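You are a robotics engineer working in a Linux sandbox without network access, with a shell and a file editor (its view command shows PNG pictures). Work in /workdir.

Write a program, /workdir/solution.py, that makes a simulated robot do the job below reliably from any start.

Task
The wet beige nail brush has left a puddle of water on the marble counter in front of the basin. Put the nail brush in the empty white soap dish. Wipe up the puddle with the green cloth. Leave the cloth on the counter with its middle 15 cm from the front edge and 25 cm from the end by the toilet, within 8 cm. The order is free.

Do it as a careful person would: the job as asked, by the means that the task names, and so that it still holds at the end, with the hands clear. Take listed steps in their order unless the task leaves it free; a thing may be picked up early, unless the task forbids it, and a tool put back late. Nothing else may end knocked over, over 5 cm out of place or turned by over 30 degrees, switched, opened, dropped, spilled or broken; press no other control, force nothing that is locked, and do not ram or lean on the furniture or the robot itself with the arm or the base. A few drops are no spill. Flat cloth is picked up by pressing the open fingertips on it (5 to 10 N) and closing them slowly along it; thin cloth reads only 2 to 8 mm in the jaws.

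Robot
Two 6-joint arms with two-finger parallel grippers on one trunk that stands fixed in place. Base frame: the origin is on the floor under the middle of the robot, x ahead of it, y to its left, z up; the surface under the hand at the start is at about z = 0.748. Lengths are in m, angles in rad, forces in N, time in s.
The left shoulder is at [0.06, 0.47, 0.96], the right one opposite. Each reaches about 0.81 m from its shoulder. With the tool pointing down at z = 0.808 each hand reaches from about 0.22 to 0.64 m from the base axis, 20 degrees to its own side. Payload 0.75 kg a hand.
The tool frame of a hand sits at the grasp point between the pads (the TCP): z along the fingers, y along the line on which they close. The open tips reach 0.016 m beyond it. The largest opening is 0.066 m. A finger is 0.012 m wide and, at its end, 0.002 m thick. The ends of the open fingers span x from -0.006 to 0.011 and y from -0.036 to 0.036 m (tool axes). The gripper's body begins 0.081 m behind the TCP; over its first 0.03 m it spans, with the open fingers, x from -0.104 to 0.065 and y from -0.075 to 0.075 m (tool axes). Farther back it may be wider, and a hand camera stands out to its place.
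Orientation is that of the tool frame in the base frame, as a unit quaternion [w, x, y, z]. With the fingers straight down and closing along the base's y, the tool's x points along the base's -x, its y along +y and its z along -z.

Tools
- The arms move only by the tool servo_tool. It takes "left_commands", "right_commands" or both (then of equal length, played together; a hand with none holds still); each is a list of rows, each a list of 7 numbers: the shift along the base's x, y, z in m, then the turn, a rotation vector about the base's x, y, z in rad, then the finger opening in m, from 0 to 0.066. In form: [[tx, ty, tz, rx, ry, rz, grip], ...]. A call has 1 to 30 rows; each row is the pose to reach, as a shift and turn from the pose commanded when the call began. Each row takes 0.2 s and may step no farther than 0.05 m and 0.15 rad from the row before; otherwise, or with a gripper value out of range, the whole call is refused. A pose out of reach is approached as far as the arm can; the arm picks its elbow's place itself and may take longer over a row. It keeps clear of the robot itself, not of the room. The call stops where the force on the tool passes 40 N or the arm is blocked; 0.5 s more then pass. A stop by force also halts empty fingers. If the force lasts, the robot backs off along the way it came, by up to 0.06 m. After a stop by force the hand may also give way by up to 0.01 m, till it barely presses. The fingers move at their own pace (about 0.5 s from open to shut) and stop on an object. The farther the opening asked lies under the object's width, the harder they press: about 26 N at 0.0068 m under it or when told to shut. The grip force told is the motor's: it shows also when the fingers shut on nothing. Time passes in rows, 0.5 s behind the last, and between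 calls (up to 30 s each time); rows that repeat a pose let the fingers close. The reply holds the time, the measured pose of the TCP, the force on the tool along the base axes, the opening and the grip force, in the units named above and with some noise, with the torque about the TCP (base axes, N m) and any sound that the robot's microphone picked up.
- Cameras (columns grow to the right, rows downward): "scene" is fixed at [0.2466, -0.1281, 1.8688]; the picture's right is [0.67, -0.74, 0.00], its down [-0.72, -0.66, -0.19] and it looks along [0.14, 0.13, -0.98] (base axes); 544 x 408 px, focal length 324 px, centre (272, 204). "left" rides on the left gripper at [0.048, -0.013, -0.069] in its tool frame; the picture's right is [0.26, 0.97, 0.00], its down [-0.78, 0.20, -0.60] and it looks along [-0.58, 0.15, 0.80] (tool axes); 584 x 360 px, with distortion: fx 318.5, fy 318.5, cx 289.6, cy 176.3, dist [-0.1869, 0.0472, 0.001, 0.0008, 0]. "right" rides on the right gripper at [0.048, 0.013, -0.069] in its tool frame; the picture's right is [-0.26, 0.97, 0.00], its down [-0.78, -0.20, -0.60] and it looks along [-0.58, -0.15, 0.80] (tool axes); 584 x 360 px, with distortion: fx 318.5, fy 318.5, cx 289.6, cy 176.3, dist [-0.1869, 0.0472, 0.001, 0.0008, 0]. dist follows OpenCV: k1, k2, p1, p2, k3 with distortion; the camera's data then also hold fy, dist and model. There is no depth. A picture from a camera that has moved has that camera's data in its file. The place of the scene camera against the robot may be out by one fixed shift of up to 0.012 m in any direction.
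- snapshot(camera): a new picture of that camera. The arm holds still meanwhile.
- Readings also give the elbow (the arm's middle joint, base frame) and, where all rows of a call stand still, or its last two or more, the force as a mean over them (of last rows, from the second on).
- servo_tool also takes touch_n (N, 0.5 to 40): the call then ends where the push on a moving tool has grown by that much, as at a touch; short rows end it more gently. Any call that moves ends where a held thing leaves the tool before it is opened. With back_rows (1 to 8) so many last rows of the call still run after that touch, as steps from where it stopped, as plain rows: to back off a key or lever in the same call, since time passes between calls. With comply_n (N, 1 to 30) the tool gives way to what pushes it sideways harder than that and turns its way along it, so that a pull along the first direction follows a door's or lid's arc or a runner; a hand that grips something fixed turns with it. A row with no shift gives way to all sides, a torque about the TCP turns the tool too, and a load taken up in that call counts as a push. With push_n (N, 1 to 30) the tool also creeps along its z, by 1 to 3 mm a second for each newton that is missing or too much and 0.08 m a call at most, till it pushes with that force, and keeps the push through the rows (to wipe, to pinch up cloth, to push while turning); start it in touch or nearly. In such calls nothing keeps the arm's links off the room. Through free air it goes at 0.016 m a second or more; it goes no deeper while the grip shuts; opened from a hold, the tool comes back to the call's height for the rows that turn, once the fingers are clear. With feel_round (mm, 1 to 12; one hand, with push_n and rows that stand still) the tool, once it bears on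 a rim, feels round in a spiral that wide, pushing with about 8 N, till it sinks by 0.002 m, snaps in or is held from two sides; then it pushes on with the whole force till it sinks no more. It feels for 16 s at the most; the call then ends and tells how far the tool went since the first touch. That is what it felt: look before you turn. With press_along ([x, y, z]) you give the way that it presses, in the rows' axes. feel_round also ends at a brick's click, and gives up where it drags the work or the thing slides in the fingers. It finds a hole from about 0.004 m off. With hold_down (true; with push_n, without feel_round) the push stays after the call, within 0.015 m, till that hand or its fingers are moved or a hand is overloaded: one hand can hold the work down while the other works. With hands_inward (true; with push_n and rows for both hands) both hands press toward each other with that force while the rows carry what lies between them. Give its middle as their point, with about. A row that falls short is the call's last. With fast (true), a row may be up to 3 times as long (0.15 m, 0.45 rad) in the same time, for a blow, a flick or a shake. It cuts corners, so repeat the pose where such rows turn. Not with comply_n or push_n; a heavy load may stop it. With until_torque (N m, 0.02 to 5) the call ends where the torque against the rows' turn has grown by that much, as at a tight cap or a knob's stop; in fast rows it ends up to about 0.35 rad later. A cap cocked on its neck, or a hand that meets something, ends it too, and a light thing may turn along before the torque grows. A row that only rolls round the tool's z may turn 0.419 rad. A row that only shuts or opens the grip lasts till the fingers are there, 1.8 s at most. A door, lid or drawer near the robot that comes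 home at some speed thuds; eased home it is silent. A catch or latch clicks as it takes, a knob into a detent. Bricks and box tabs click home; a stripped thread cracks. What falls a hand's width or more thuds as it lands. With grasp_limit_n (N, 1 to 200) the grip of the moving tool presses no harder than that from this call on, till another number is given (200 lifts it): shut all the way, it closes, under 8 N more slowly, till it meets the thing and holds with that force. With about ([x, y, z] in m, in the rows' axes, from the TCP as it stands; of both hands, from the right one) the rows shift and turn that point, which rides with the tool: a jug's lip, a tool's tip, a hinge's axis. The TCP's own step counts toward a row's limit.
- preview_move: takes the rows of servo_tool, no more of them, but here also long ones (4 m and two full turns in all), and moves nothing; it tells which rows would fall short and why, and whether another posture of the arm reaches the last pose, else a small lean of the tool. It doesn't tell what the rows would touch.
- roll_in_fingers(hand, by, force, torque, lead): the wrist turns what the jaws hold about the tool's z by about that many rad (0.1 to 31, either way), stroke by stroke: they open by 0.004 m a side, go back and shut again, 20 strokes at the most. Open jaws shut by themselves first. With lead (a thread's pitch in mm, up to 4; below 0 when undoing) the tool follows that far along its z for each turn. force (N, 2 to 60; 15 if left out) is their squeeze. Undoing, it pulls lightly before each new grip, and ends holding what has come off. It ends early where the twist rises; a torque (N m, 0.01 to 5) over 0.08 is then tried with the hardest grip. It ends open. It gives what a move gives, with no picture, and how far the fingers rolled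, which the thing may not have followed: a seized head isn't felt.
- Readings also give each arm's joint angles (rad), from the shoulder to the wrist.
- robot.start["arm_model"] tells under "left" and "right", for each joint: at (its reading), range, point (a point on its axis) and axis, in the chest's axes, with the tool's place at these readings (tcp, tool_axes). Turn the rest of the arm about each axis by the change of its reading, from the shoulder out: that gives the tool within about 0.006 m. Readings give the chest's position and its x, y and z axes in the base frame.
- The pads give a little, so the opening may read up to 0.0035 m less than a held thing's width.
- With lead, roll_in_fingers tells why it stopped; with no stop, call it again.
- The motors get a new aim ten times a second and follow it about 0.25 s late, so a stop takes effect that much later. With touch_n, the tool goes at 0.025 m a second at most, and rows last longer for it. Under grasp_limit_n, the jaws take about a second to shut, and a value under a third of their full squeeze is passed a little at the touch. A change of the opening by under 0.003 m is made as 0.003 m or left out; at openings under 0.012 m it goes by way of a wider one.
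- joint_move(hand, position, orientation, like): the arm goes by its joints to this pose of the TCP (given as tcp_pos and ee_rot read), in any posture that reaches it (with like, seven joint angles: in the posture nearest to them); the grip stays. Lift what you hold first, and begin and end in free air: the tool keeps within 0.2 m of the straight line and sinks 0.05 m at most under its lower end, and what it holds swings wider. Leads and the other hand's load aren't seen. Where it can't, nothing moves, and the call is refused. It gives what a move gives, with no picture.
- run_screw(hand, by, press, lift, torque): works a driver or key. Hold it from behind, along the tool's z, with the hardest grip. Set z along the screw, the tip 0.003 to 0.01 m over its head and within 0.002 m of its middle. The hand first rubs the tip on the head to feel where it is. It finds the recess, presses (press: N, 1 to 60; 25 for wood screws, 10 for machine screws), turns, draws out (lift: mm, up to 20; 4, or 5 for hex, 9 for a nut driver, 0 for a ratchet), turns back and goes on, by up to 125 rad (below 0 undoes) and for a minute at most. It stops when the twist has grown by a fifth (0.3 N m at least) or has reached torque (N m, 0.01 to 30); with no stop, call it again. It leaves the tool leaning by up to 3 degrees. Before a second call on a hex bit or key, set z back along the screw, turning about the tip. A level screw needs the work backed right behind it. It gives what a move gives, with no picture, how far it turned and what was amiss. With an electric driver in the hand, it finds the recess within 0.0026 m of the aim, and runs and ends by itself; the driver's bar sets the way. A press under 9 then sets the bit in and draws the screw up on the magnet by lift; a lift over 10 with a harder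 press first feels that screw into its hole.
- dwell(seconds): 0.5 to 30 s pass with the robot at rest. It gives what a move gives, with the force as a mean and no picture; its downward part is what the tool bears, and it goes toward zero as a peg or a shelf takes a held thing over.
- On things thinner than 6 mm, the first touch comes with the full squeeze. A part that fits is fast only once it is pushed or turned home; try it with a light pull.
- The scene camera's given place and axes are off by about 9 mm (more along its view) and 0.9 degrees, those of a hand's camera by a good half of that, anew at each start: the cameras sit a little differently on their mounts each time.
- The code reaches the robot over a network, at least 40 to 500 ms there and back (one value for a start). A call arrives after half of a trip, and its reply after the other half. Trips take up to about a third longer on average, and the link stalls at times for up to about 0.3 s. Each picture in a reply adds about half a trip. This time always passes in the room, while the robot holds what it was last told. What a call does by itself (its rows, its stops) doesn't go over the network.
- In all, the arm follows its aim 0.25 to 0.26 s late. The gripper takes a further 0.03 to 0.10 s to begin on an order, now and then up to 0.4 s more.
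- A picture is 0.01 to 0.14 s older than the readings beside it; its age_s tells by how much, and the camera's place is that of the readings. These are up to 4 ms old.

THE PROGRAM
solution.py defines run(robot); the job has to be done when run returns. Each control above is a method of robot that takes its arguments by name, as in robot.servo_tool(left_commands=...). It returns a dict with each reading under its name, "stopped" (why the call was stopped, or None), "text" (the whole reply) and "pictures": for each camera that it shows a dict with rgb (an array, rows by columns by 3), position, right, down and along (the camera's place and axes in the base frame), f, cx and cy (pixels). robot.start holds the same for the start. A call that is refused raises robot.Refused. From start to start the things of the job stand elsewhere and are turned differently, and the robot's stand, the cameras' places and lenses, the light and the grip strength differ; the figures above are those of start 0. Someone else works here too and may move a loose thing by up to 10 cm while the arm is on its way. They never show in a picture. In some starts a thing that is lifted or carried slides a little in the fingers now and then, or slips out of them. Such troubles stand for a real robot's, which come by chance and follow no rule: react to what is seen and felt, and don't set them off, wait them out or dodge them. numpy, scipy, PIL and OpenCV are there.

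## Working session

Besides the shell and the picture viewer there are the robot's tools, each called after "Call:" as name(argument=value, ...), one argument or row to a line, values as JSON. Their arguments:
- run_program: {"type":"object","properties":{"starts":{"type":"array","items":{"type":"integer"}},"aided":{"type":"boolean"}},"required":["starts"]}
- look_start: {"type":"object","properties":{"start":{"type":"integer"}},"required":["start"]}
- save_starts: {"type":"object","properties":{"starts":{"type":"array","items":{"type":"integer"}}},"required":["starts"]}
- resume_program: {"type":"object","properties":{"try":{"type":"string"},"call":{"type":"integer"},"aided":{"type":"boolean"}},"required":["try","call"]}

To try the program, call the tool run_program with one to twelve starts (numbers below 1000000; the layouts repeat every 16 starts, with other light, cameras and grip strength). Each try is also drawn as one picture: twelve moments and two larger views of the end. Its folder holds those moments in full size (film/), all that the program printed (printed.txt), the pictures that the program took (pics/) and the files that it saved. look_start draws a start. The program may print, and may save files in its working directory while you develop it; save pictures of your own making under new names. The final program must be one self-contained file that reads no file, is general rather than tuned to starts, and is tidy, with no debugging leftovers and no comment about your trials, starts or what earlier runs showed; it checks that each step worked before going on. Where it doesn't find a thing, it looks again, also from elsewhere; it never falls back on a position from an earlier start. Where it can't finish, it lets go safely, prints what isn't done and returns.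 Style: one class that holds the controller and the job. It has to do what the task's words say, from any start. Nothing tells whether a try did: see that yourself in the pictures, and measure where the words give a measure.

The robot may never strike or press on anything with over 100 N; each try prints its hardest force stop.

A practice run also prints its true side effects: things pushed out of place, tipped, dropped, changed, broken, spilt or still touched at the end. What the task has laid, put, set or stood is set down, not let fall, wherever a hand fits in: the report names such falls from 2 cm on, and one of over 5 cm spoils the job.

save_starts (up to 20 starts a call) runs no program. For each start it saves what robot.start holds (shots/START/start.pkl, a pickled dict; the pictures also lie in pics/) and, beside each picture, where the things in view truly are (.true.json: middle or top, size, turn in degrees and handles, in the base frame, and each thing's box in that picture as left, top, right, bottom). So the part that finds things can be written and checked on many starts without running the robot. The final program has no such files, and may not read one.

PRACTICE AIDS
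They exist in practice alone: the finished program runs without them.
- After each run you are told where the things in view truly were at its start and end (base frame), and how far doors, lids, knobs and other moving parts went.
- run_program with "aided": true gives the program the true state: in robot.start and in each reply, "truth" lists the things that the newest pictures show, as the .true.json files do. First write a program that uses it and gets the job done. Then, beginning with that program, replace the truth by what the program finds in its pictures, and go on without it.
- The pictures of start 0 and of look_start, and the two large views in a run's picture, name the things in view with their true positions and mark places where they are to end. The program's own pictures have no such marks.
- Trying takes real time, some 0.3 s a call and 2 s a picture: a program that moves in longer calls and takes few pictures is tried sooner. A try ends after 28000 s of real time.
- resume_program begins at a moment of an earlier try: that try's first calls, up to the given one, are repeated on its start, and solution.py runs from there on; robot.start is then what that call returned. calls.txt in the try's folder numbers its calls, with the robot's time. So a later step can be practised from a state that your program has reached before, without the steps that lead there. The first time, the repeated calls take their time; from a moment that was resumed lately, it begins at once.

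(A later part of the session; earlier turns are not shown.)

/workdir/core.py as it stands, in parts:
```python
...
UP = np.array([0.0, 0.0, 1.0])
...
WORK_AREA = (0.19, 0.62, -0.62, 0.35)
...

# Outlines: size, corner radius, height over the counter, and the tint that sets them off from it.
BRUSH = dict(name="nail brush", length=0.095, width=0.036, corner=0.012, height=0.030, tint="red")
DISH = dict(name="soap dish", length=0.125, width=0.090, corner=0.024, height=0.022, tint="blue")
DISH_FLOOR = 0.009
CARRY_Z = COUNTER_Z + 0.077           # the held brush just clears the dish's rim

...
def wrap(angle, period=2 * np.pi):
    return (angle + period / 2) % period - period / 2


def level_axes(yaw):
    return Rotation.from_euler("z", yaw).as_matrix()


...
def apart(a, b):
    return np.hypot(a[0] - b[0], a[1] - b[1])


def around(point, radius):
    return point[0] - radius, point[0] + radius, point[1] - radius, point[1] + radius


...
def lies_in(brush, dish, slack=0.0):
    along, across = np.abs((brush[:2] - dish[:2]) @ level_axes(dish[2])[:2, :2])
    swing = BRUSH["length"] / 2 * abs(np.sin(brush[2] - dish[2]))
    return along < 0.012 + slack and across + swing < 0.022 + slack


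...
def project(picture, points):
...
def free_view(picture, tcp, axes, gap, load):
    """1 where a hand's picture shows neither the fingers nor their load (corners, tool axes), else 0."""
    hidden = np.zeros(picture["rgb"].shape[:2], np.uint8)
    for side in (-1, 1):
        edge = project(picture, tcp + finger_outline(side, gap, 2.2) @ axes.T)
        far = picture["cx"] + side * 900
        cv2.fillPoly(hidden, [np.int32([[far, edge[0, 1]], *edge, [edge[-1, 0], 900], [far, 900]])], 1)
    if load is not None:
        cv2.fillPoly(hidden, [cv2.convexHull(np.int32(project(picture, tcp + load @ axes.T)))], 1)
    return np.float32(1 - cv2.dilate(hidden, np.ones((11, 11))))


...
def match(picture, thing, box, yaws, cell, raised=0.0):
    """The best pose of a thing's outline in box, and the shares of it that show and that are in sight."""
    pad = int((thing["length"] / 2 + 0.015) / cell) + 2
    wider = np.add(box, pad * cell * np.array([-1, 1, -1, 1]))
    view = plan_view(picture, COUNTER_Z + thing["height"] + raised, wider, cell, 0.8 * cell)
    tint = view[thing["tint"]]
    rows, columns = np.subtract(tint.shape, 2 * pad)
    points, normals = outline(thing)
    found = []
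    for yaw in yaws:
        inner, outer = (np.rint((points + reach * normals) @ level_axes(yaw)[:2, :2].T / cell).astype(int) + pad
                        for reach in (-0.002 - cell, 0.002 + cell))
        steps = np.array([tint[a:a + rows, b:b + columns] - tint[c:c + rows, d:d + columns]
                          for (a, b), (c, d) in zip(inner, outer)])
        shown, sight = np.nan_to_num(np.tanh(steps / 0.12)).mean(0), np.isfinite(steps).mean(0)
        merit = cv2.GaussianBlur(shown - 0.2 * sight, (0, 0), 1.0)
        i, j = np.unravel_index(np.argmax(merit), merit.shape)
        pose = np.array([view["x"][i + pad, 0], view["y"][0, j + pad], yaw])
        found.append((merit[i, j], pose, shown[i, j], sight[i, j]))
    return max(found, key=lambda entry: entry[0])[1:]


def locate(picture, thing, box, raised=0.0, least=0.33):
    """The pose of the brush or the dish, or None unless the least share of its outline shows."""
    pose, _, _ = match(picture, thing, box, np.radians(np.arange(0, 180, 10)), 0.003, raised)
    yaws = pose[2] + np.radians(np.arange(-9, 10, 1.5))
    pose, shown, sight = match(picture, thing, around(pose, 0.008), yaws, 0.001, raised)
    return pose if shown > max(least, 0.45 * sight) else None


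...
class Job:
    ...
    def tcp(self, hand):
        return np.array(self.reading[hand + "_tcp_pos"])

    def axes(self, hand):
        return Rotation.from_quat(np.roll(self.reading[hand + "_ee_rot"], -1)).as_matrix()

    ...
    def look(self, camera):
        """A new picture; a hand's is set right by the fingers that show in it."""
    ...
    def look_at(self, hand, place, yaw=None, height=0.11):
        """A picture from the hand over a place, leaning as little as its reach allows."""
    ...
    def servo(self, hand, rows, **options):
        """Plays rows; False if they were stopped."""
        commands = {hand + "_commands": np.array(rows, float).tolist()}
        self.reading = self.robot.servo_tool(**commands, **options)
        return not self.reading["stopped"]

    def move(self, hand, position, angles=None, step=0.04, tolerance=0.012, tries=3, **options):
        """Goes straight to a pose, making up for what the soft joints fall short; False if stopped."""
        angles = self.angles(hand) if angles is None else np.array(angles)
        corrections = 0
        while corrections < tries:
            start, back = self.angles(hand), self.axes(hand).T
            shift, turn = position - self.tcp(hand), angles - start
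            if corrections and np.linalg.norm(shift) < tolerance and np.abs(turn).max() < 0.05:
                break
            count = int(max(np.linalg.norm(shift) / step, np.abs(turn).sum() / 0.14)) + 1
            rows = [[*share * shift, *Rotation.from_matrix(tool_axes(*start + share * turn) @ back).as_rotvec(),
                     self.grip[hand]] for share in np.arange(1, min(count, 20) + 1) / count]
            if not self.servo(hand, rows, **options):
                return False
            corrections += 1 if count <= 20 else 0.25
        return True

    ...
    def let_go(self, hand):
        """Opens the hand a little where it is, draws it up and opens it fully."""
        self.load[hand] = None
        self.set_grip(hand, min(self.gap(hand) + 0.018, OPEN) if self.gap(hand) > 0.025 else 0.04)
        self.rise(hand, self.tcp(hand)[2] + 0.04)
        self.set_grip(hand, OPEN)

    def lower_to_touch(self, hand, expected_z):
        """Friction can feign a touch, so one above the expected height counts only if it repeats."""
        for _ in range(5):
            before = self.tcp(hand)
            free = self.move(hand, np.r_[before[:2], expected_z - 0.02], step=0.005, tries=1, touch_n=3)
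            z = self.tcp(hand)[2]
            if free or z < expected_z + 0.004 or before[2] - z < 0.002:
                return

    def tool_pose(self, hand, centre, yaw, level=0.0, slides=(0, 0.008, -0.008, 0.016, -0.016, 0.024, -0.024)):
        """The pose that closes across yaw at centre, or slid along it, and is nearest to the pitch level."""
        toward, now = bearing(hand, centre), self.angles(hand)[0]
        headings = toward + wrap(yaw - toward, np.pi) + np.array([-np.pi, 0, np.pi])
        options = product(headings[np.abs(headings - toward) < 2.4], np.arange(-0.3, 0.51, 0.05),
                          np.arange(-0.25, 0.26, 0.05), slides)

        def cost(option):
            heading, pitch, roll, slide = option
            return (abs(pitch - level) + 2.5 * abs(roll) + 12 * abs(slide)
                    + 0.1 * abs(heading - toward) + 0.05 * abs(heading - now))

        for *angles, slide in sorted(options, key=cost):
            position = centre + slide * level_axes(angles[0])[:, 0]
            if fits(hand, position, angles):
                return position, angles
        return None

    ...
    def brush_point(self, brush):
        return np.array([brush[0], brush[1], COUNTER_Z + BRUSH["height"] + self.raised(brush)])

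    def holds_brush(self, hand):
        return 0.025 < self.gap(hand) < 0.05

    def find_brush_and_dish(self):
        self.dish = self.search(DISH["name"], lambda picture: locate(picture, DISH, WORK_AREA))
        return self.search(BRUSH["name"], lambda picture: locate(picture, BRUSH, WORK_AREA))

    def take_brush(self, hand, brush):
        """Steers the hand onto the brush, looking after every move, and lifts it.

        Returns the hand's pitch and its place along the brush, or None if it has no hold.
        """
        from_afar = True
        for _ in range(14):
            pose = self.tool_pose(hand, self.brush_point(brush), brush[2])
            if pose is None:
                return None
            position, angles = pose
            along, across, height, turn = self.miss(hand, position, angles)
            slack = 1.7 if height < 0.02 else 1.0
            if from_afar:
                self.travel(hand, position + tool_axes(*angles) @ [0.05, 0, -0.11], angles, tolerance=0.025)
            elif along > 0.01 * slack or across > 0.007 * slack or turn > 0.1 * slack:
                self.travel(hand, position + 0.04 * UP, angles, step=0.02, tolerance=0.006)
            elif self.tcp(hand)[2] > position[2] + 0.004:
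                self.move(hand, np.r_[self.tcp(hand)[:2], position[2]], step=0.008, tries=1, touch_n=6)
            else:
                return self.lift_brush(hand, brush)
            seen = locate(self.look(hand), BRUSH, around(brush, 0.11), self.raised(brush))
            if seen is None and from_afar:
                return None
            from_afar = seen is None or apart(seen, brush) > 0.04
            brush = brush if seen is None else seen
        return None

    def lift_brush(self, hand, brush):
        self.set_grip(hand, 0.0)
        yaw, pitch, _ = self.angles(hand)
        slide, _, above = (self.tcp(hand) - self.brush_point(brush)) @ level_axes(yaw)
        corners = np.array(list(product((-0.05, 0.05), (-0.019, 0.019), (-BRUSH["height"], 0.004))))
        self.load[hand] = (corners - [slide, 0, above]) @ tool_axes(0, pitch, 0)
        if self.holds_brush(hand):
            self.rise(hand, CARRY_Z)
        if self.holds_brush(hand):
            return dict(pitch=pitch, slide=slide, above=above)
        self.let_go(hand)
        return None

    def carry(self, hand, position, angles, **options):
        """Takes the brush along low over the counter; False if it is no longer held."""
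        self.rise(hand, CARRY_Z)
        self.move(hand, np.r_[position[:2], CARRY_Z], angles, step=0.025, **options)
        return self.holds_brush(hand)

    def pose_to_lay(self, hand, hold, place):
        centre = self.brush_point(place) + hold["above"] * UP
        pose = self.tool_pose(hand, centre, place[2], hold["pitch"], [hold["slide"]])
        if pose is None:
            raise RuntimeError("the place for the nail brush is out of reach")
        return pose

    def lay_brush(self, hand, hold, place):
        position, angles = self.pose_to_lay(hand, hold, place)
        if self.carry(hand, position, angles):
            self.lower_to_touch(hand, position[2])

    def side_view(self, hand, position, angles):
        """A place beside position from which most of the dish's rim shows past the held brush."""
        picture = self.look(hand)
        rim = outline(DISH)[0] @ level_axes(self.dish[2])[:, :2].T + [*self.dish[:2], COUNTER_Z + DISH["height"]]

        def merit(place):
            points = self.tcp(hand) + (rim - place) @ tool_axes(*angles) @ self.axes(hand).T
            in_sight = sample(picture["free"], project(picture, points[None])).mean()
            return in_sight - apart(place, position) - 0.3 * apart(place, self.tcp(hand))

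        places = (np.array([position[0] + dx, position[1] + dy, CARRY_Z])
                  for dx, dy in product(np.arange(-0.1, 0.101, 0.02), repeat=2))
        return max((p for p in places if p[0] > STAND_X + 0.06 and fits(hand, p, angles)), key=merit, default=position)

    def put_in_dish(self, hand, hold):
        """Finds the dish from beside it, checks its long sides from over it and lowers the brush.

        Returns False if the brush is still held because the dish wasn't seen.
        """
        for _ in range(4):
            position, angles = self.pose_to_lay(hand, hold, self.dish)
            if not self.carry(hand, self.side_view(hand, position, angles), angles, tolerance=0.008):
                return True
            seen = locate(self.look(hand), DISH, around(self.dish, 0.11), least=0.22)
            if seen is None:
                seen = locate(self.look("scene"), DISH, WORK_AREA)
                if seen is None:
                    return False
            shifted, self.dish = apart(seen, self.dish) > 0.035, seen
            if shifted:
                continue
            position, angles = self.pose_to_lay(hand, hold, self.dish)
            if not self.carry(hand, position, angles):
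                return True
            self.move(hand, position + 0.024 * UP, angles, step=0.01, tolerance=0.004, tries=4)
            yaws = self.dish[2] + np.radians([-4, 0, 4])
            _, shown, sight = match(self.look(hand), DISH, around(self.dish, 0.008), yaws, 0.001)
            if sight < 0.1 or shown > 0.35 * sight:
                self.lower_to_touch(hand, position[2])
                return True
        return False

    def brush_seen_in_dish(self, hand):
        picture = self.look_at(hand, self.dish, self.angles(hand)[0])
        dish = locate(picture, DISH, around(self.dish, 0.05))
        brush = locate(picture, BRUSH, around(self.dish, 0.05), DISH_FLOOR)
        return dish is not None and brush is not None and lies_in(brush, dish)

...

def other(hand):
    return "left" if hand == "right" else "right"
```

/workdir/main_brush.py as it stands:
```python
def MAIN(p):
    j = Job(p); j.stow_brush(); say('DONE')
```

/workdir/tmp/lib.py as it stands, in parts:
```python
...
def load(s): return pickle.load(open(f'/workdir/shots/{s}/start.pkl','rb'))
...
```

View /workdir/tmp/v.png

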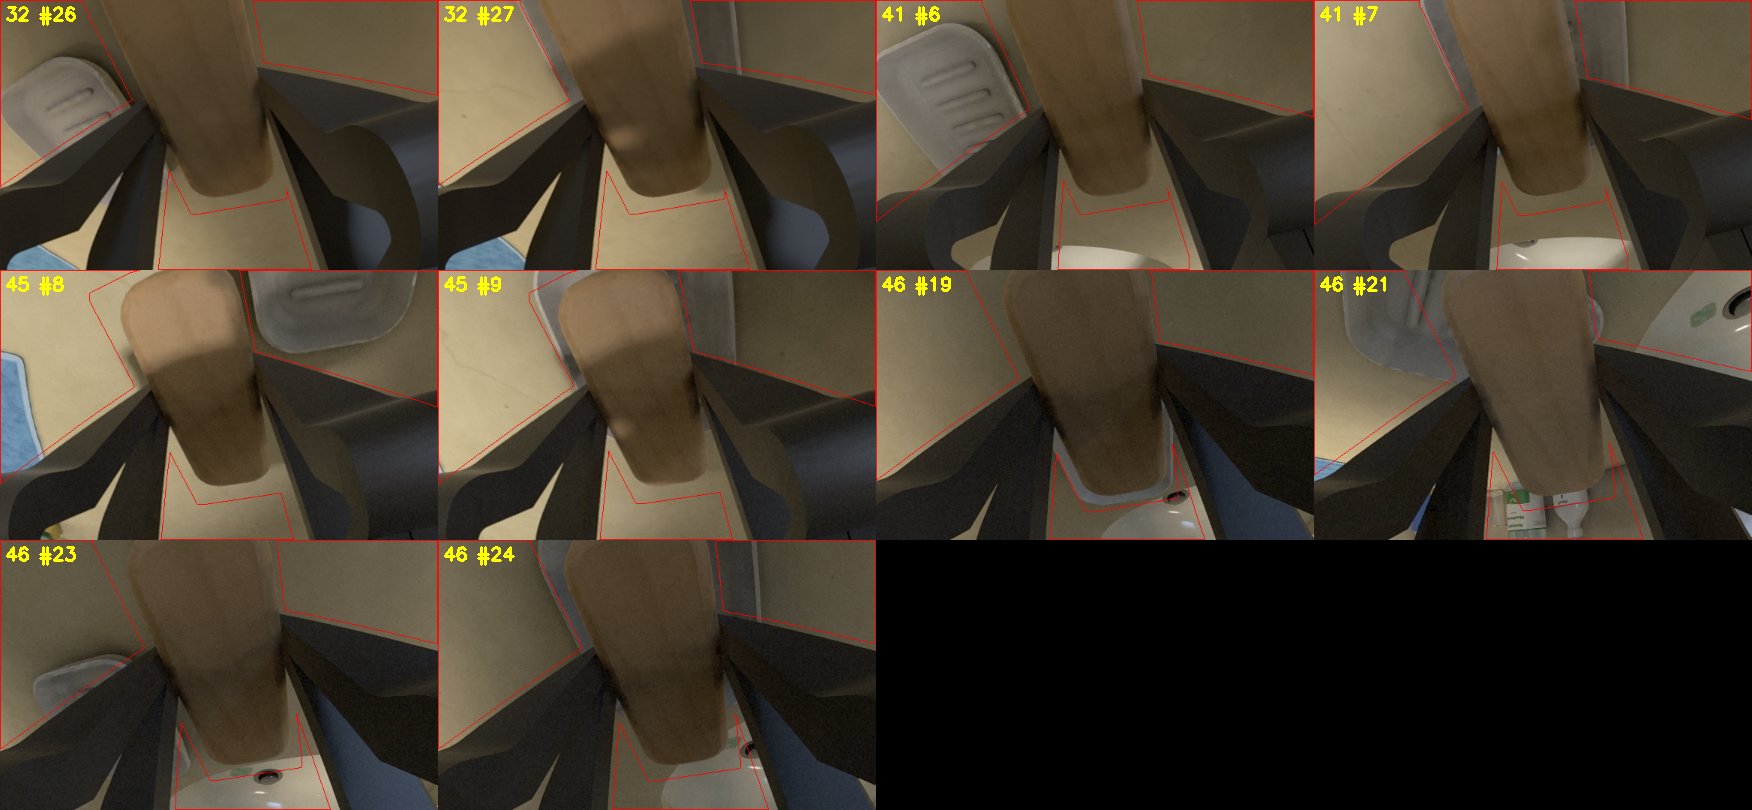

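```bash
cd /workdir; python - <<'E'
s=open('core.py').read()
def rep(a,b):
    global s
    assert s.count(a)==1,(s.count(a),a)
    s=s.replace(a,b)
rep('''        cv2.fillPoly(hidden, [cv2.convexHull(np.int32(project(picture, tcp + load @ axes.T)))], 1)
''','''        corners = project(picture, tcp + load @ axes.T)
        cv2.fillPoly(hidden, [cv2.convexHull(np.int32([*corners, *corners + [0, 900]]))], 1)
''')
rep("shown - 0.2 * sight","shown - 0.4 * sight")
rep('''    return pose if shown > max(least, 0.45 * sight) else None''','''    return pose if shown > max(least, thing["clarity"] * sight) else None''')
rep('''# Outlines: size, corner radius, height over the counter, and the tint that sets them off from it.
BRUSH = dict(name="nail brush", length=0.095, width=0.036, corner=0.012, height=0.030, tint="red")
DISH = dict(name="soap dish", length=0.125, width=0.090, corner=0.024, height=0.022, tint="blue")
''','''# Outlines: size, corner radius, height over the counter, the tint that sets them off from it,
# and how clearly the part in sight has to show.
BRUSH = dict(length=0.095, width=0.036, corner=0.012, height=0.030, tint="red", clarity=0.38)
DISH = dict(length=0.125, width=0.090, corner=0.024, height=0.022, tint="blue", clarity=0.6)
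''')
rep('DISH["name"]','"soap dish"'); rep('BRUSH["name"]','"nail brush"')
rep("COUNTER_Z + 0.077 ","COUNTER_Z + 0.075 ")
rep("along < 0.012 + slack and across + swing < 0.022 + slack","along < 0.009 + slack and across + swing < 0.018 + slack")
rep('''            count = int(max(''','''            if np.hypot(*shift[:2]) > 0.05:     # a long move frees the height that friction holds back
                shift[2] += np.clip(0.001 * self.reading[hand + "_ft_force"][2], -0.01, 0.01)
            count = int(max(''')
a=s.index("    def lower_to_touch"); b=s.index("    def tool_pose")
s=s[:a]+'''    def press_down(self, hand, force=7):
        """Sinks till the hand bears on something; False if it found nothing or was stopped."""
        for _ in range(4):
            before = self.tcp(hand)[2]
            rows = [[0, 0, 0, 0, 0, 0, self.grip[hand]]] * 10
            if not self.servo(hand, rows, push_n=force, press_along=[0, 0, -1]):
                return False
            if before - self.tcp(hand)[2] < 0.004:
                return True
        return False

'''+s[b:]
rep("step=0.008, tries=1, touch_n=6)","step=0.008, tolerance=0.003, touch_n=22)")
rep("return dict(pitch=pitch, slide=slide, above=above)","return dict(brush=brush, pitch=pitch, slide=slide, above=above)")
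a=s.index("    def lay_brush"); b=s.index("    def side_view")
s=s[:a]+'''    def hover(self, hand, hold, place):
        """Brings the brush over a place, ready to be lowered; False if it is no longer held."""
        position, angles = self.pose_to_lay(hand, hold, place)
        if self.carry(hand, position, angles):
            self.move(hand, position + 0.022 * UP, angles, step=0.01, tolerance=0.003, tries=4)
        return self.holds_brush(hand)

    def lay_brush(self, hand, hold, place):
        if self.hover(hand, hold, place):
            self.press_down(hand)
        self.let_go(hand)

'''+s[b:]
a=s.index("    def put_in_dish"); b=s.index("def other(")
s=s[:a]+'''    def dish_from_beside(self, hand):
        """The dish as the loaded hand sees it, else as the scene camera does, or None."""
        seen = locate(self.look(hand), DISH, around(self.dish, 0.11), least=0.2)
        if seen is None or apart(seen, self.dish) > 0.035:
            scene = locate(self.look("scene"), DISH, WORK_AREA)
            return seen if scene is None else scene
        # The hand's yaw reads a few degrees off, which swings all that it sees about it.
        swing = level_axes(np.clip(wrap(self.dish[2] - seen[2], np.pi), -0.12, 0.12))[:2, :2]
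        return np.r_[self.tcp(hand)[:2] + swing @ (seen[:2] - self.tcp(hand)[:2]), seen[2]]

    def put_in_dish(self, hand, hold):
        """Finds the dish from beside it, checks its long sides from over it and lowers the brush."""
        for _ in range(4):
            position, angles = self.pose_to_lay(hand, hold, self.dish)
            if not self.carry(hand, self.side_view(hand, position, angles), angles, tolerance=0.008):
                return self.let_go(hand)
            seen = self.dish_from_beside(hand)
            if seen is None:
                break
            if apart(seen, self.dish) > 0.035:
                self.dish = seen
                continue
            if not self.hover(hand, hold, seen):
                return self.let_go(hand)
            _, shown, sight = match(self.look(hand), DISH, around(seen, 0.008), seen[2] + [-0.07, 0, 0.07], 0.001)
            if sight < 0.1 or shown > 0.35 * sight:
                self.press_down(hand)
                return self.let_go(hand)
        return self.lay_brush(hand, hold, self.free_place())

    def free_place(self):
        """A place for the brush that both hands reach, away from the dish."""
        places = np.array([(0.27, 0.02, 0), (0.37, -0.02, 0), (0.29, -0.08, 0)])
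        return max(places, key=lambda place: apart(place, self.dish))

    def settle_brush(self, hand):
        """Whether the brush lies well in the dish, after shifting it there if it rests on the side."""
        for attempt in range(3):
            picture = self.look_at(hand, self.dish, self.angles(hand)[0])
            dish = locate(picture, DISH, around(self.dish, 0.05))
            brush = locate(picture, BRUSH, around(self.dish, 0.05), DISH_FLOOR)
            if dish is None or brush is None:
                return False
            if lies_in(brush, dish):
                return True
            hold = self.take_brush(hand, brush) if attempt < 2 else None
            if hold is None:
                return False
            self.lay_brush(hand, hold, hold["brush"] + dish - brush)
        return False

    def stow_brush(self):
        """The right hand puts the brush in the dish; the left first brings it over if it lies too far."""
        for _ in range(8):
            brush = self.find_brush_and_dish()
            if apart(brush, self.dish) > 0.03:
                hand = "right" if self.tool_pose("right", self.brush_point(brush), brush[2]) else "left"
                hold = self.take_brush(hand, brush)
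                if hold is None:
                    continue
                if hand == "left":
                    self.lay_brush(hand, hold, self.free_place())
                    continue
                self.put_in_dish(hand, hold)
            else:
                self.look_at("right", self.dish)
            if self.settle_brush("right"):
                return
        raise RuntimeError("the nail brush wouldn't go in the dish")


'''+s[b:]
s=s.replace('''            else:
                self.look_at("right", self.dish)
''','')
rep("picture = self.look_at(hand, self.dish, self.angles(hand)[0])","""_, (yaw, _, _) = self.tool_pose(hand, self.brush_point(self.dish) + 0.1 * UP, self.dish[2])
            picture = self.look_at(hand, self.dish, yaw)""")
s=s.replace("seen[2] + [-0.07, 0, 0.07]","seen[2] + np.radians([-4, 0, 4])")
open('core.py','w').write(s)
E
cat core.py devtail.py main_brush.py > solution.py; python -c "import solution"; rm -f out.txt
cat > tmp/sumb.py <<'E'
# summary of brush runs
import sys,glob,pickle,re,numpy as np
for d in sorted(sum([glob.glob(f'/workdir/runs/{a}_*') for a in sys.argv[1:]],[])):
    t=open(d+'/out.txt').read(); log=pickle.load(open(d+'/log.pkl','rb')); T=log[-1][3]; T0=log[0][3]
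    b,s=T['nail brush'],T.get('soap dish'); o=''
    if s:
        a=np.radians(s['yaw']); e=np.subtract(b['centre'],s['centre'])[:2]
        o='along %3.0f across %3.0f yaw %3.0f z %.3f tilt %s'%(1000*e@[np.cos(a),np.sin(a)],1000*e@[-np.sin(a),np.cos(a)],(b['yaw']-s['yaw']+90)%180-90,b['centre'][2],b['tilt'])
        if 'soap dish' in T0: o+=' dishmoved %.0f'%(1000*np.linalg.norm(np.subtract(s['centre'],T0['soap dish']['centre'])))
    print(d.split('/')[-1],o,'grips',t.count('set_grip<lift_brush'),'surveys',t.count('snap scene'),'stops',re.findall(r'hand\): (.{22})',t),'REACH'*t.count('REACH'),'DONE' if 'DONE' in t else 'FAIL', 't',log[-1][2]['time'])
E
```

```text
(no output)
```

Call:
run_program(
  starts=[32,48,49,50,51,52,53,54],
  aided=true,
)

```text
start 32: the program ran to its end; ended at 7 s after 3 calls; force stops 0; side effects: none; picture: runs/011_start32/film.png
truly, at the start (base frame, m): nail brush middle [0.248, -0.259, 0.765], turned -167.0 degrees; soap dish top [0.382, -0.428, 0.758], turned -174.0 degrees; green cloth middle [0.688, 0.322, 0.76], its own corners [[0.697, 0.41, 0.752], [0.746, 0.367, 0.754], [0.712, 0.417, 0.752], [0.668, 0.351, 0.757]], 21% lying open; counter front strip top [0.335, -0.25, 0.748], turned -90.0 degrees; soap dish middle [0.382, -0.428, 0.76], turned -174.0 degrees
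truly, at the end (base frame, m): nail brush middle [0.248, -0.259, 0.765], turned -167.0 degrees; soap dish top [0.382, -0.428, 0.758], turned -174.0 degrees; green cloth middle [0.688, 0.322, 0.76], its own corners [[0.697, 0.41, 0.752], [0.746, 0.367, 0.754], [0.712, 0.417, 0.752], [0.668, 0.351, 0.757]], 21% lying open; counter front strip top [0.335, -0.25, 0.748], turned -90.0 degrees; soap dish middle [0.382, -0.428, 0.76], turned -174.0 degrees; top vanity drawer middle [0.497, -0.633, 0.653], slid to 0.0 (shut 0.0, open 0.575); blue cloth middle [0.609, -0.784, 0.749], its own corners [[0.462, -0.929, 0.749], [0.743, -0.931, 0.749], [0.751, -0.648, 0.749], [0.469, -0.645, 0.749]], 100% lying open
truly, parts that move: top vanity drawer slides from 0 (shut) to 575 (open) mm: 0 at the start, 0 to 0 on the way, 0 at the end
^^^^^^^^^^^^^^^^^
  File "solution.py", line 611, in match
    if cell < 0.002: say('      %s %s %d shown %.2f sight %.2f' % (thing['name'], _r(r[0][:2]), np.degrees(wrap(r[0][2], np.pi)), r[1], r[2]))
                                                                   ~~~~~^^^^^^^^
KeyError: 'name'

start 48: the program ran to its end; ended at 7 s after 3 calls; force stops 0; side effects: none; picture: runs/011_start48/film.png
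truly, at the start (base frame, m): nail brush middle [0.248, -0.259, 0.765], turned -167.0 degrees; soap dish top [0.382, -0.428, 0.758], turned -174.0 degrees; green cloth middle [0.688, 0.322, 0.76], its own corners [[0.697, 0.41, 0.752], [0.746, 0.367, 0.754], [0.712, 0.417, 0.752], [0.668, 0.351, 0.757]], 21% lying open; counter front strip top [0.335, -0.25, 0.748], turned -90.0 degrees; soap dish middle [0.382, -0.428, 0.76], turned -174.0 degrees
truly, at the end (base frame, m): nail brush middle [0.248, -0.259, 0.765], turned -167.0 degrees; soap dish top [0.382, -0.428, 0.758], turned -174.0 degrees; green cloth middle [0.688, 0.322, 0.76], its own corners [[0.697, 0.41, 0.752], [0.746, 0.367, 0.754], [0.712, 0.417, 0.752], [0.668, 0.351, 0.757]], 21% lying open; counter front strip top [0.335, -0.25, 0.748], turned -90.0 degrees; soap dish middle [0.382, -0.428, 0.76], turned -174.0 degrees; blue cloth middle [0.609, -0.784, 0.749], its own corners [[0.462, -0.929, 0.749], [0.743, -0.931, 0.749], [0.751, -0.648, 0.749], [0.47, -0.645, 0.749]], 100% lying open
^^^^^^^^^^^^^^^^^
  File "solution.py", line 611, in match
    if cell < 0.002: say('      %s %s %d shown %.2f sight %.2f' % (thing['name'], _r(r[0][:2]), np.degrees(wrap(r[0][2], np.pi)), r[1], r[2]))
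                                                                   ~~~~~^^^^^^^^
KeyError: 'name'

start 49: the program ran to its end; ended at 6 s after 3 calls; force stops 0; side effects: none; picture: runs/011_start49/film.png
truly, at the start (base frame, m): nail brush middle [0.346, -0.138, 0.765], turned -53.0 degrees; soap dish top [0.473, -0.387, 0.758], turned -145.0 degrees; green cloth middle [0.688, 0.372, 0.76], its own corners [[0.697, 0.46, 0.752], [0.746, 0.417, 0.754], [0.712, 0.467, 0.752], [0.668, 0.401, 0.757]], 21% lying open; counter front strip top [0.335, -0.2, 0.748], turned -90.0 degrees; soap dish middle [0.473, -0.387, 0.76], turned -145.0 degrees
truly, at the end (base frame, m): nail brush middle [0.346, -0.138, 0.765], turned -53.0 degrees; soap dish top [0.473, -0.387, 0.758], turned -145.0 degrees; green cloth middle [0.688, 0.372, 0.76], its own corners [[0.697, 0.46, 0.752], [0.746, 0.417, 0.754], [0.712, 0.467, 0.752], [0.668, 0.401, 0.757]], 21% lying open; counter front strip top [0.335, -0.2, 0.748], turned -90.0 degrees; soap dish middle [0.473, -0.387, 0.76], turned -145.0 degrees; blue cloth middle [0.609, -0.734, 0.749], its own corners [[0.462, -0.879, 0.749], [0.743, -0.881, 0.749], [0.751, -0.598, 0.749], [0.469, -0.595, 0.749]], 100% lying open; towel ring middle [0.156, 0.385, 0.604], turned to 0.0 degrees (shut 0.0, open 100.0)
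truly, parts that move: towel ring turns from 0 (shut) to 100 (open) degrees: 0 at the start, 0 to 0 on the way, 0 at the end
^^^^^^^^^^^^^^^^^
  File "solution.py", line 611, in match
    if cell < 0.002: say('      %s %s %d shown %.2f sight %.2f' % (thing['name'], _r(r[0][:2]), np.degrees(wrap(r[0][2], np.pi)), r[1], r[2]))
                                                                   ~~~~~^^^^^^^^
KeyError: 'name'

start 50: the program ran to its end; ended at 6 s after 3 calls; force stops 0; side effects: none; picture: runs/011_start50/film.png
truly, at the start (base frame, m): nail brush middle [0.341, 0.023, 0.765], turned 164.0 degrees; soap dish top [0.385, -0.219, 0.758], turned 85.0 degrees; green cloth middle [0.638, 0.372, 0.76], its own corners [[0.647, 0.46, 0.752], [0.696, 0.417, 0.754], [0.662, 0.467, 0.752], [0.618, 0.401, 0.757]], 21% lying open; counter front strip top [0.285, -0.2, 0.748], turned -90.0 degrees; soap dish middle [0.385, -0.219, 0.76], turned 85.0 degrees; white tray middle [0.73, 0.4, 0.756], turned -88.0 degrees; tap lever middle [0.798, 0.197, 0.844], turned to -0.0 degrees (shut 0.0, open 40.0); tap temperature dial middle [0.817, 0.196, 0.836], turned to 0.0 degrees (shut 0.0, open 90.0)
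truly, at the end (base frame, m): nail brush middle [0.341, 0.023, 0.765], turned 164.0 degrees; soap dish top [0.385, -0.219, 0.758], turned 85.0 degrees; green cloth middle [0.638, 0.372, 0.76], its own corners [[0.647, 0.46, 0.752], [0.696, 0.417, 0.754], [0.662, 0.467, 0.752], [0.618, 0.401, 0.757]], 21% lying open; counter front strip top [0.285, -0.2, 0.748], turned -90.0 degrees; blue cloth middle [0.559, -0.734, 0.749], its own corners [[0.412, -0.879, 0.749], [0.693, -0.881, 0.749], [0.701, -0.598, 0.749], [0.419, -0.595, 0.749]], 100% lying open
truly, parts that move: tap lever turns from 0 (shut) to 40 (open) degrees: -0 at the start, -0 to -0 on the way, -0 at the end; tap temperature dial turns from 0 (shut) to 90 (open) degrees: 0 at the start, 0 to 0 on the way, 0 at the end
^^^^^^^^^^^^^^^^^
  File "solution.py", line 611, in match
    if cell < 0.002: say('      %s %s %d shown %.2f sight %.2f' % (thing['name'], _r(r[0][:2]), np.degrees(wrap(r[0][2], np.pi)), r[1], r[2]))
                                                                   ~~~~~^^^^^^^^
KeyError: 'name'

start 51: the program ran to its end; ended at 7 s after 3 calls; force stops 0; side effects: none; picture: runs/011_start51/film.png
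truly, at the start (base frame, m): nail brush middle [0.364, 0.041, 0.765], turned -26.0 degrees; soap dish top [0.394, -0.239, 0.758], turned -96.0 degrees; green cloth middle [0.688, 0.372, 0.76], its own corners [[0.697, 0.46, 0.752], [0.746, 0.417, 0.754], [0.712, 0.467, 0.752], [0.668, 0.401, 0.757]], 21% lying open; counter front strip top [0.335, -0.2, 0.748], turned -90.0 degrees; soap dish middle [0.394, -0.239, 0.76], turned -96.0 degrees; towel ring middle [0.156, 0.385, 0.604], turned to 0.0 degrees (shut 0.0, open 100.0)
truly, at the end (base frame, m): nail brush middle [0.364, 0.041, 0.765], turned -26.0 degrees; soap dish top [0.394, -0.239, 0.758], turned -96.0 degrees; green cloth middle [0.688, 0.372, 0.76], its own corners [[0.697, 0.46, 0.752], [0.746, 0.417, 0.754], [0.712, 0.467, 0.752], [0.668, 0.401, 0.757]], 21% lying open; counter front strip top [0.335, -0.2, 0.748], turned -90.0 degrees; blue cloth middle [0.609, -0.734, 0.749], its own corners [[0.462, -0.879, 0.749], [0.743, -0.881, 0.749], [0.751, -0.598, 0.749], [0.469, -0.595, 0.749]], 100% lying open; towel ring middle [0.156, 0.385, 0.604], turned to 0.0 degrees (shut 0.0, open 100.0)
truly, parts that move: towel ring turns from 0 (shut) to 100 (open) degrees: 0 at the start, 0 to 0 on the way, 0 at the end
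^^^^^^^^^^^^^^^^^
  File "solution.py", line 611, in match
    if cell < 0.002: say('      %s %s %d shown %.2f sight %.2f' % (thing['name'], _r(r[0][:2]), np.degrees(wrap(r[0][2], np.pi)), r[1], r[2]))
                                                                   ~~~~~^^^^^^^^
KeyError: 'name'

start 52: the program ran to its end; ended at 7 s after 3 calls; force stops 0; side effects: none; picture: runs/011_start52/film.png
truly, at the start (base frame, m): nail brush middle [0.34, -0.067, 0.765], turned 111.0 degrees; soap dish top [0.391, -0.265, 0.758], turned 115.0 degrees; green cloth middle [0.638, 0.372, 0.76], its own corners [[0.647, 0.46, 0.752], [0.696, 0.417, 0.754], [0.662, 0.467, 0.752], [0.618, 0.401, 0.757]], 21% lying open; counter front strip top [0.285, -0.2, 0.748], turned -90.0 degrees; soap dish middle [0.391, -0.265, 0.76], turned 115.0 degrees
truly, at the end (base frame, m): nail brush middle [0.34, -0.067, 0.765], turned 111.0 degrees; soap dish top [0.391, -0.265, 0.758], turned 115.0 degrees; green cloth middle [0.638, 0.372, 0.76], its own corners [[0.647, 0.46, 0.752], [0.696, 0.417, 0.754], [0.662, 0.467, 0.752], [0.618, 0.401, 0.757]], 21% lying open; counter front strip top [0.285, -0.2, 0.748], turned -90.0 degrees; blue cloth middle [0.559, -0.734, 0.749], its own corners [[0.412, -0.879, 0.749], [0.693, -0.881, 0.749], [0.701, -0.598, 0.749], [0.419, -0.595, 0.749]], 100% lying open
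^^^^^^^^^^^^^^^^^
  File "solution.py", line 611, in match
    if cell < 0.002: say('      %s %s %d shown %.2f sight %.2f' % (thing['name'], _r(r[0][:2]), np.degrees(wrap(r[0][2], np.pi)), r[1], r[2]))
                                                                   ~~~~~^^^^^^^^
KeyError: 'name'

start 53: the program ran to its end; ended at 6 s after 3 calls; force stops 0; side effects: none; picture: runs/011_start53/film.png
truly, at the start (base frame, m): nail brush middle [0.344, -0.006, 0.765], turned -170.0 degrees; soap dish top [0.408, -0.257, 0.758], turned -155.0 degrees; green cloth middle [0.638, 0.372, 0.76], its own corners [[0.647, 0.46, 0.752], [0.696, 0.417, 0.754], [0.662, 0.467, 0.752], [0.618, 0.401, 0.757]], 21% lying open; counter front strip top [0.285, -0.2, 0.748], turned -90.0 degrees; soap dish middle [0.408, -0.257, 0.76], turned -155.0 degrees; white tray middle [0.73, 0.4, 0.756], turned -88.0 degrees; tap lever middle [0.798, 0.197, 0.844], turned to -0.0 degrees (shut 0.0, open 40.0); tap temperature dial middle [0.817, 0.196, 0.836], turned to 0.0 degrees (shut 0.0, open 90.0)
truly, at the end (base frame, m): nail brush middle [0.344, -0.006, 0.765], turned -170.0 degrees; soap dish top [0.408, -0.257, 0.758], turned -155.0 degrees; green cloth middle [0.638, 0.372, 0.76], its own corners [[0.647, 0.46, 0.752], [0.696, 0.417, 0.754], [0.662, 0.467, 0.752], [0.618, 0.401, 0.757]], 21% lying open; counter front strip top [0.285, -0.2, 0.748], turned -90.0 degrees; blue cloth middle [0.559, -0.734, 0.749], its own corners [[0.412, -0.879, 0.749], [0.693, -0.881, 0.749], [0.701, -0.598, 0.749], [0.419, -0.595, 0.749]], 100% lying open
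truly, parts that move: tap lever turns from 0 (shut) to 40 (open) degrees: -0 at the start, -0 to -0 on the way, -0 at the end; tap temperature dial turns from 0 (shut) to 90 (open) degrees: 0 at the start, 0 to 0 on the way, 0 at the end
^^^^^^^^^^^^^^^^^
  File "solution.py", line 611, in match
    if cell < 0.002: say('      %s %s %d shown %.2f sight %.2f' % (thing['name'], _r(r[0][:2]), np.degrees(wrap(r[0][2], np.pi)), r[1], r[2]))
                                                                   ~~~~~^^^^^^^^
KeyError: 'name'

start 54: the program ran to its end; ended at 7 s after 3 calls; force stops 0; side effects: none; picture: runs/011_start54/film.png
truly, at the start (base frame, m): nail brush middle [0.268, 0.01, 0.765], turned 42.0 degrees; soap dish top [0.42, -0.214, 0.758], turned -43.0 degrees; green cloth middle [0.638, 0.372, 0.76], its own corners [[0.647, 0.46, 0.752], [0.696, 0.417, 0.754], [0.662, 0.467, 0.752], [0.618, 0.401, 0.757]], 21% lying open; counter front strip top [0.285, -0.2, 0.748], turned -90.0 degrees; soap dish middle [0.42, -0.214, 0.76], turned -43.0 degrees
truly, at the end (base frame, m): nail brush middle [0.268, 0.01, 0.765], turned 42.0 degrees; soap dish top [0.42, -0.214, 0.758], turned -43.0 degrees; green cloth middle [0.638, 0.372, 0.76], its own corners [[0.647, 0.46, 0.752], [0.696, 0.417, 0.754], [0.662, 0.467, 0.752], [0.618, 0.401, 0.757]], 21% lying open; counter front strip top [0.285, -0.2, 0.748], turned -90.0 degrees; blue cloth middle [0.559, -0.734, 0.749], its own corners [[0.412, -0.879, 0.749], [0.693, -0.881, 0.749], [0.701, -0.598, 0.749], [0.419, -0.595, 0.749]], 100% lying open
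^^^^^^^^^^^^^^^^^
  File "solution.py", line 611, in match
    if cell < 0.002: say('      %s %s %d shown %.2f sight %.2f' % (thing['name'], _r(r[0][:2]), np.degrees(wrap(r[0][2], np.pi)), r[1], r[2]))
                                                                   ~~~~~^^^^^^^^
KeyError: 'name'
```

```bash
cd /workdir; python tmp/sumb.py 011
```

```text
011_start32 along 116 across -182 yaw   7 z 0.765 tilt 0 dishmoved 0 grips 0 surveys 1 stops []  DONE t 6.1
011_start48 along 116 across -182 yaw   7 z 0.765 tilt 0 dishmoved 0 grips 0 surveys 1 stops []  DONE t 6.5
011_start49 along -39 across -277 yaw -88 z 0.765 tilt 0 dishmoved 0 grips 0 surveys 1 stops []  DONE t 5.8
011_start50 along 237 across  65 yaw  79 z 0.765 tilt 0 dishmoved 0 grips 0 surveys 1 stops []  DONE t 5.7
011_start51 along -275 across -59 yaw  70 z 0.765 tilt 0 dishmoved 0 grips 0 surveys 1 stops []  DONE t 6.3
011_start52 along 201 across -37 yaw  -4 z 0.765 tilt 0 dishmoved 0 grips 0 surveys 1 stops []  DONE t 6.2
011_start53 along -48 across -255 yaw -15 z 0.765 tilt 0 dishmoved 0 grips 0 surveys 1 stops []  DONE t 5.6
011_start54 along -264 across  60 yaw  85 z 0.765 tilt 0 dishmoved 0 grips 0 surveys 1 stops []  DONE t 6.6
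```

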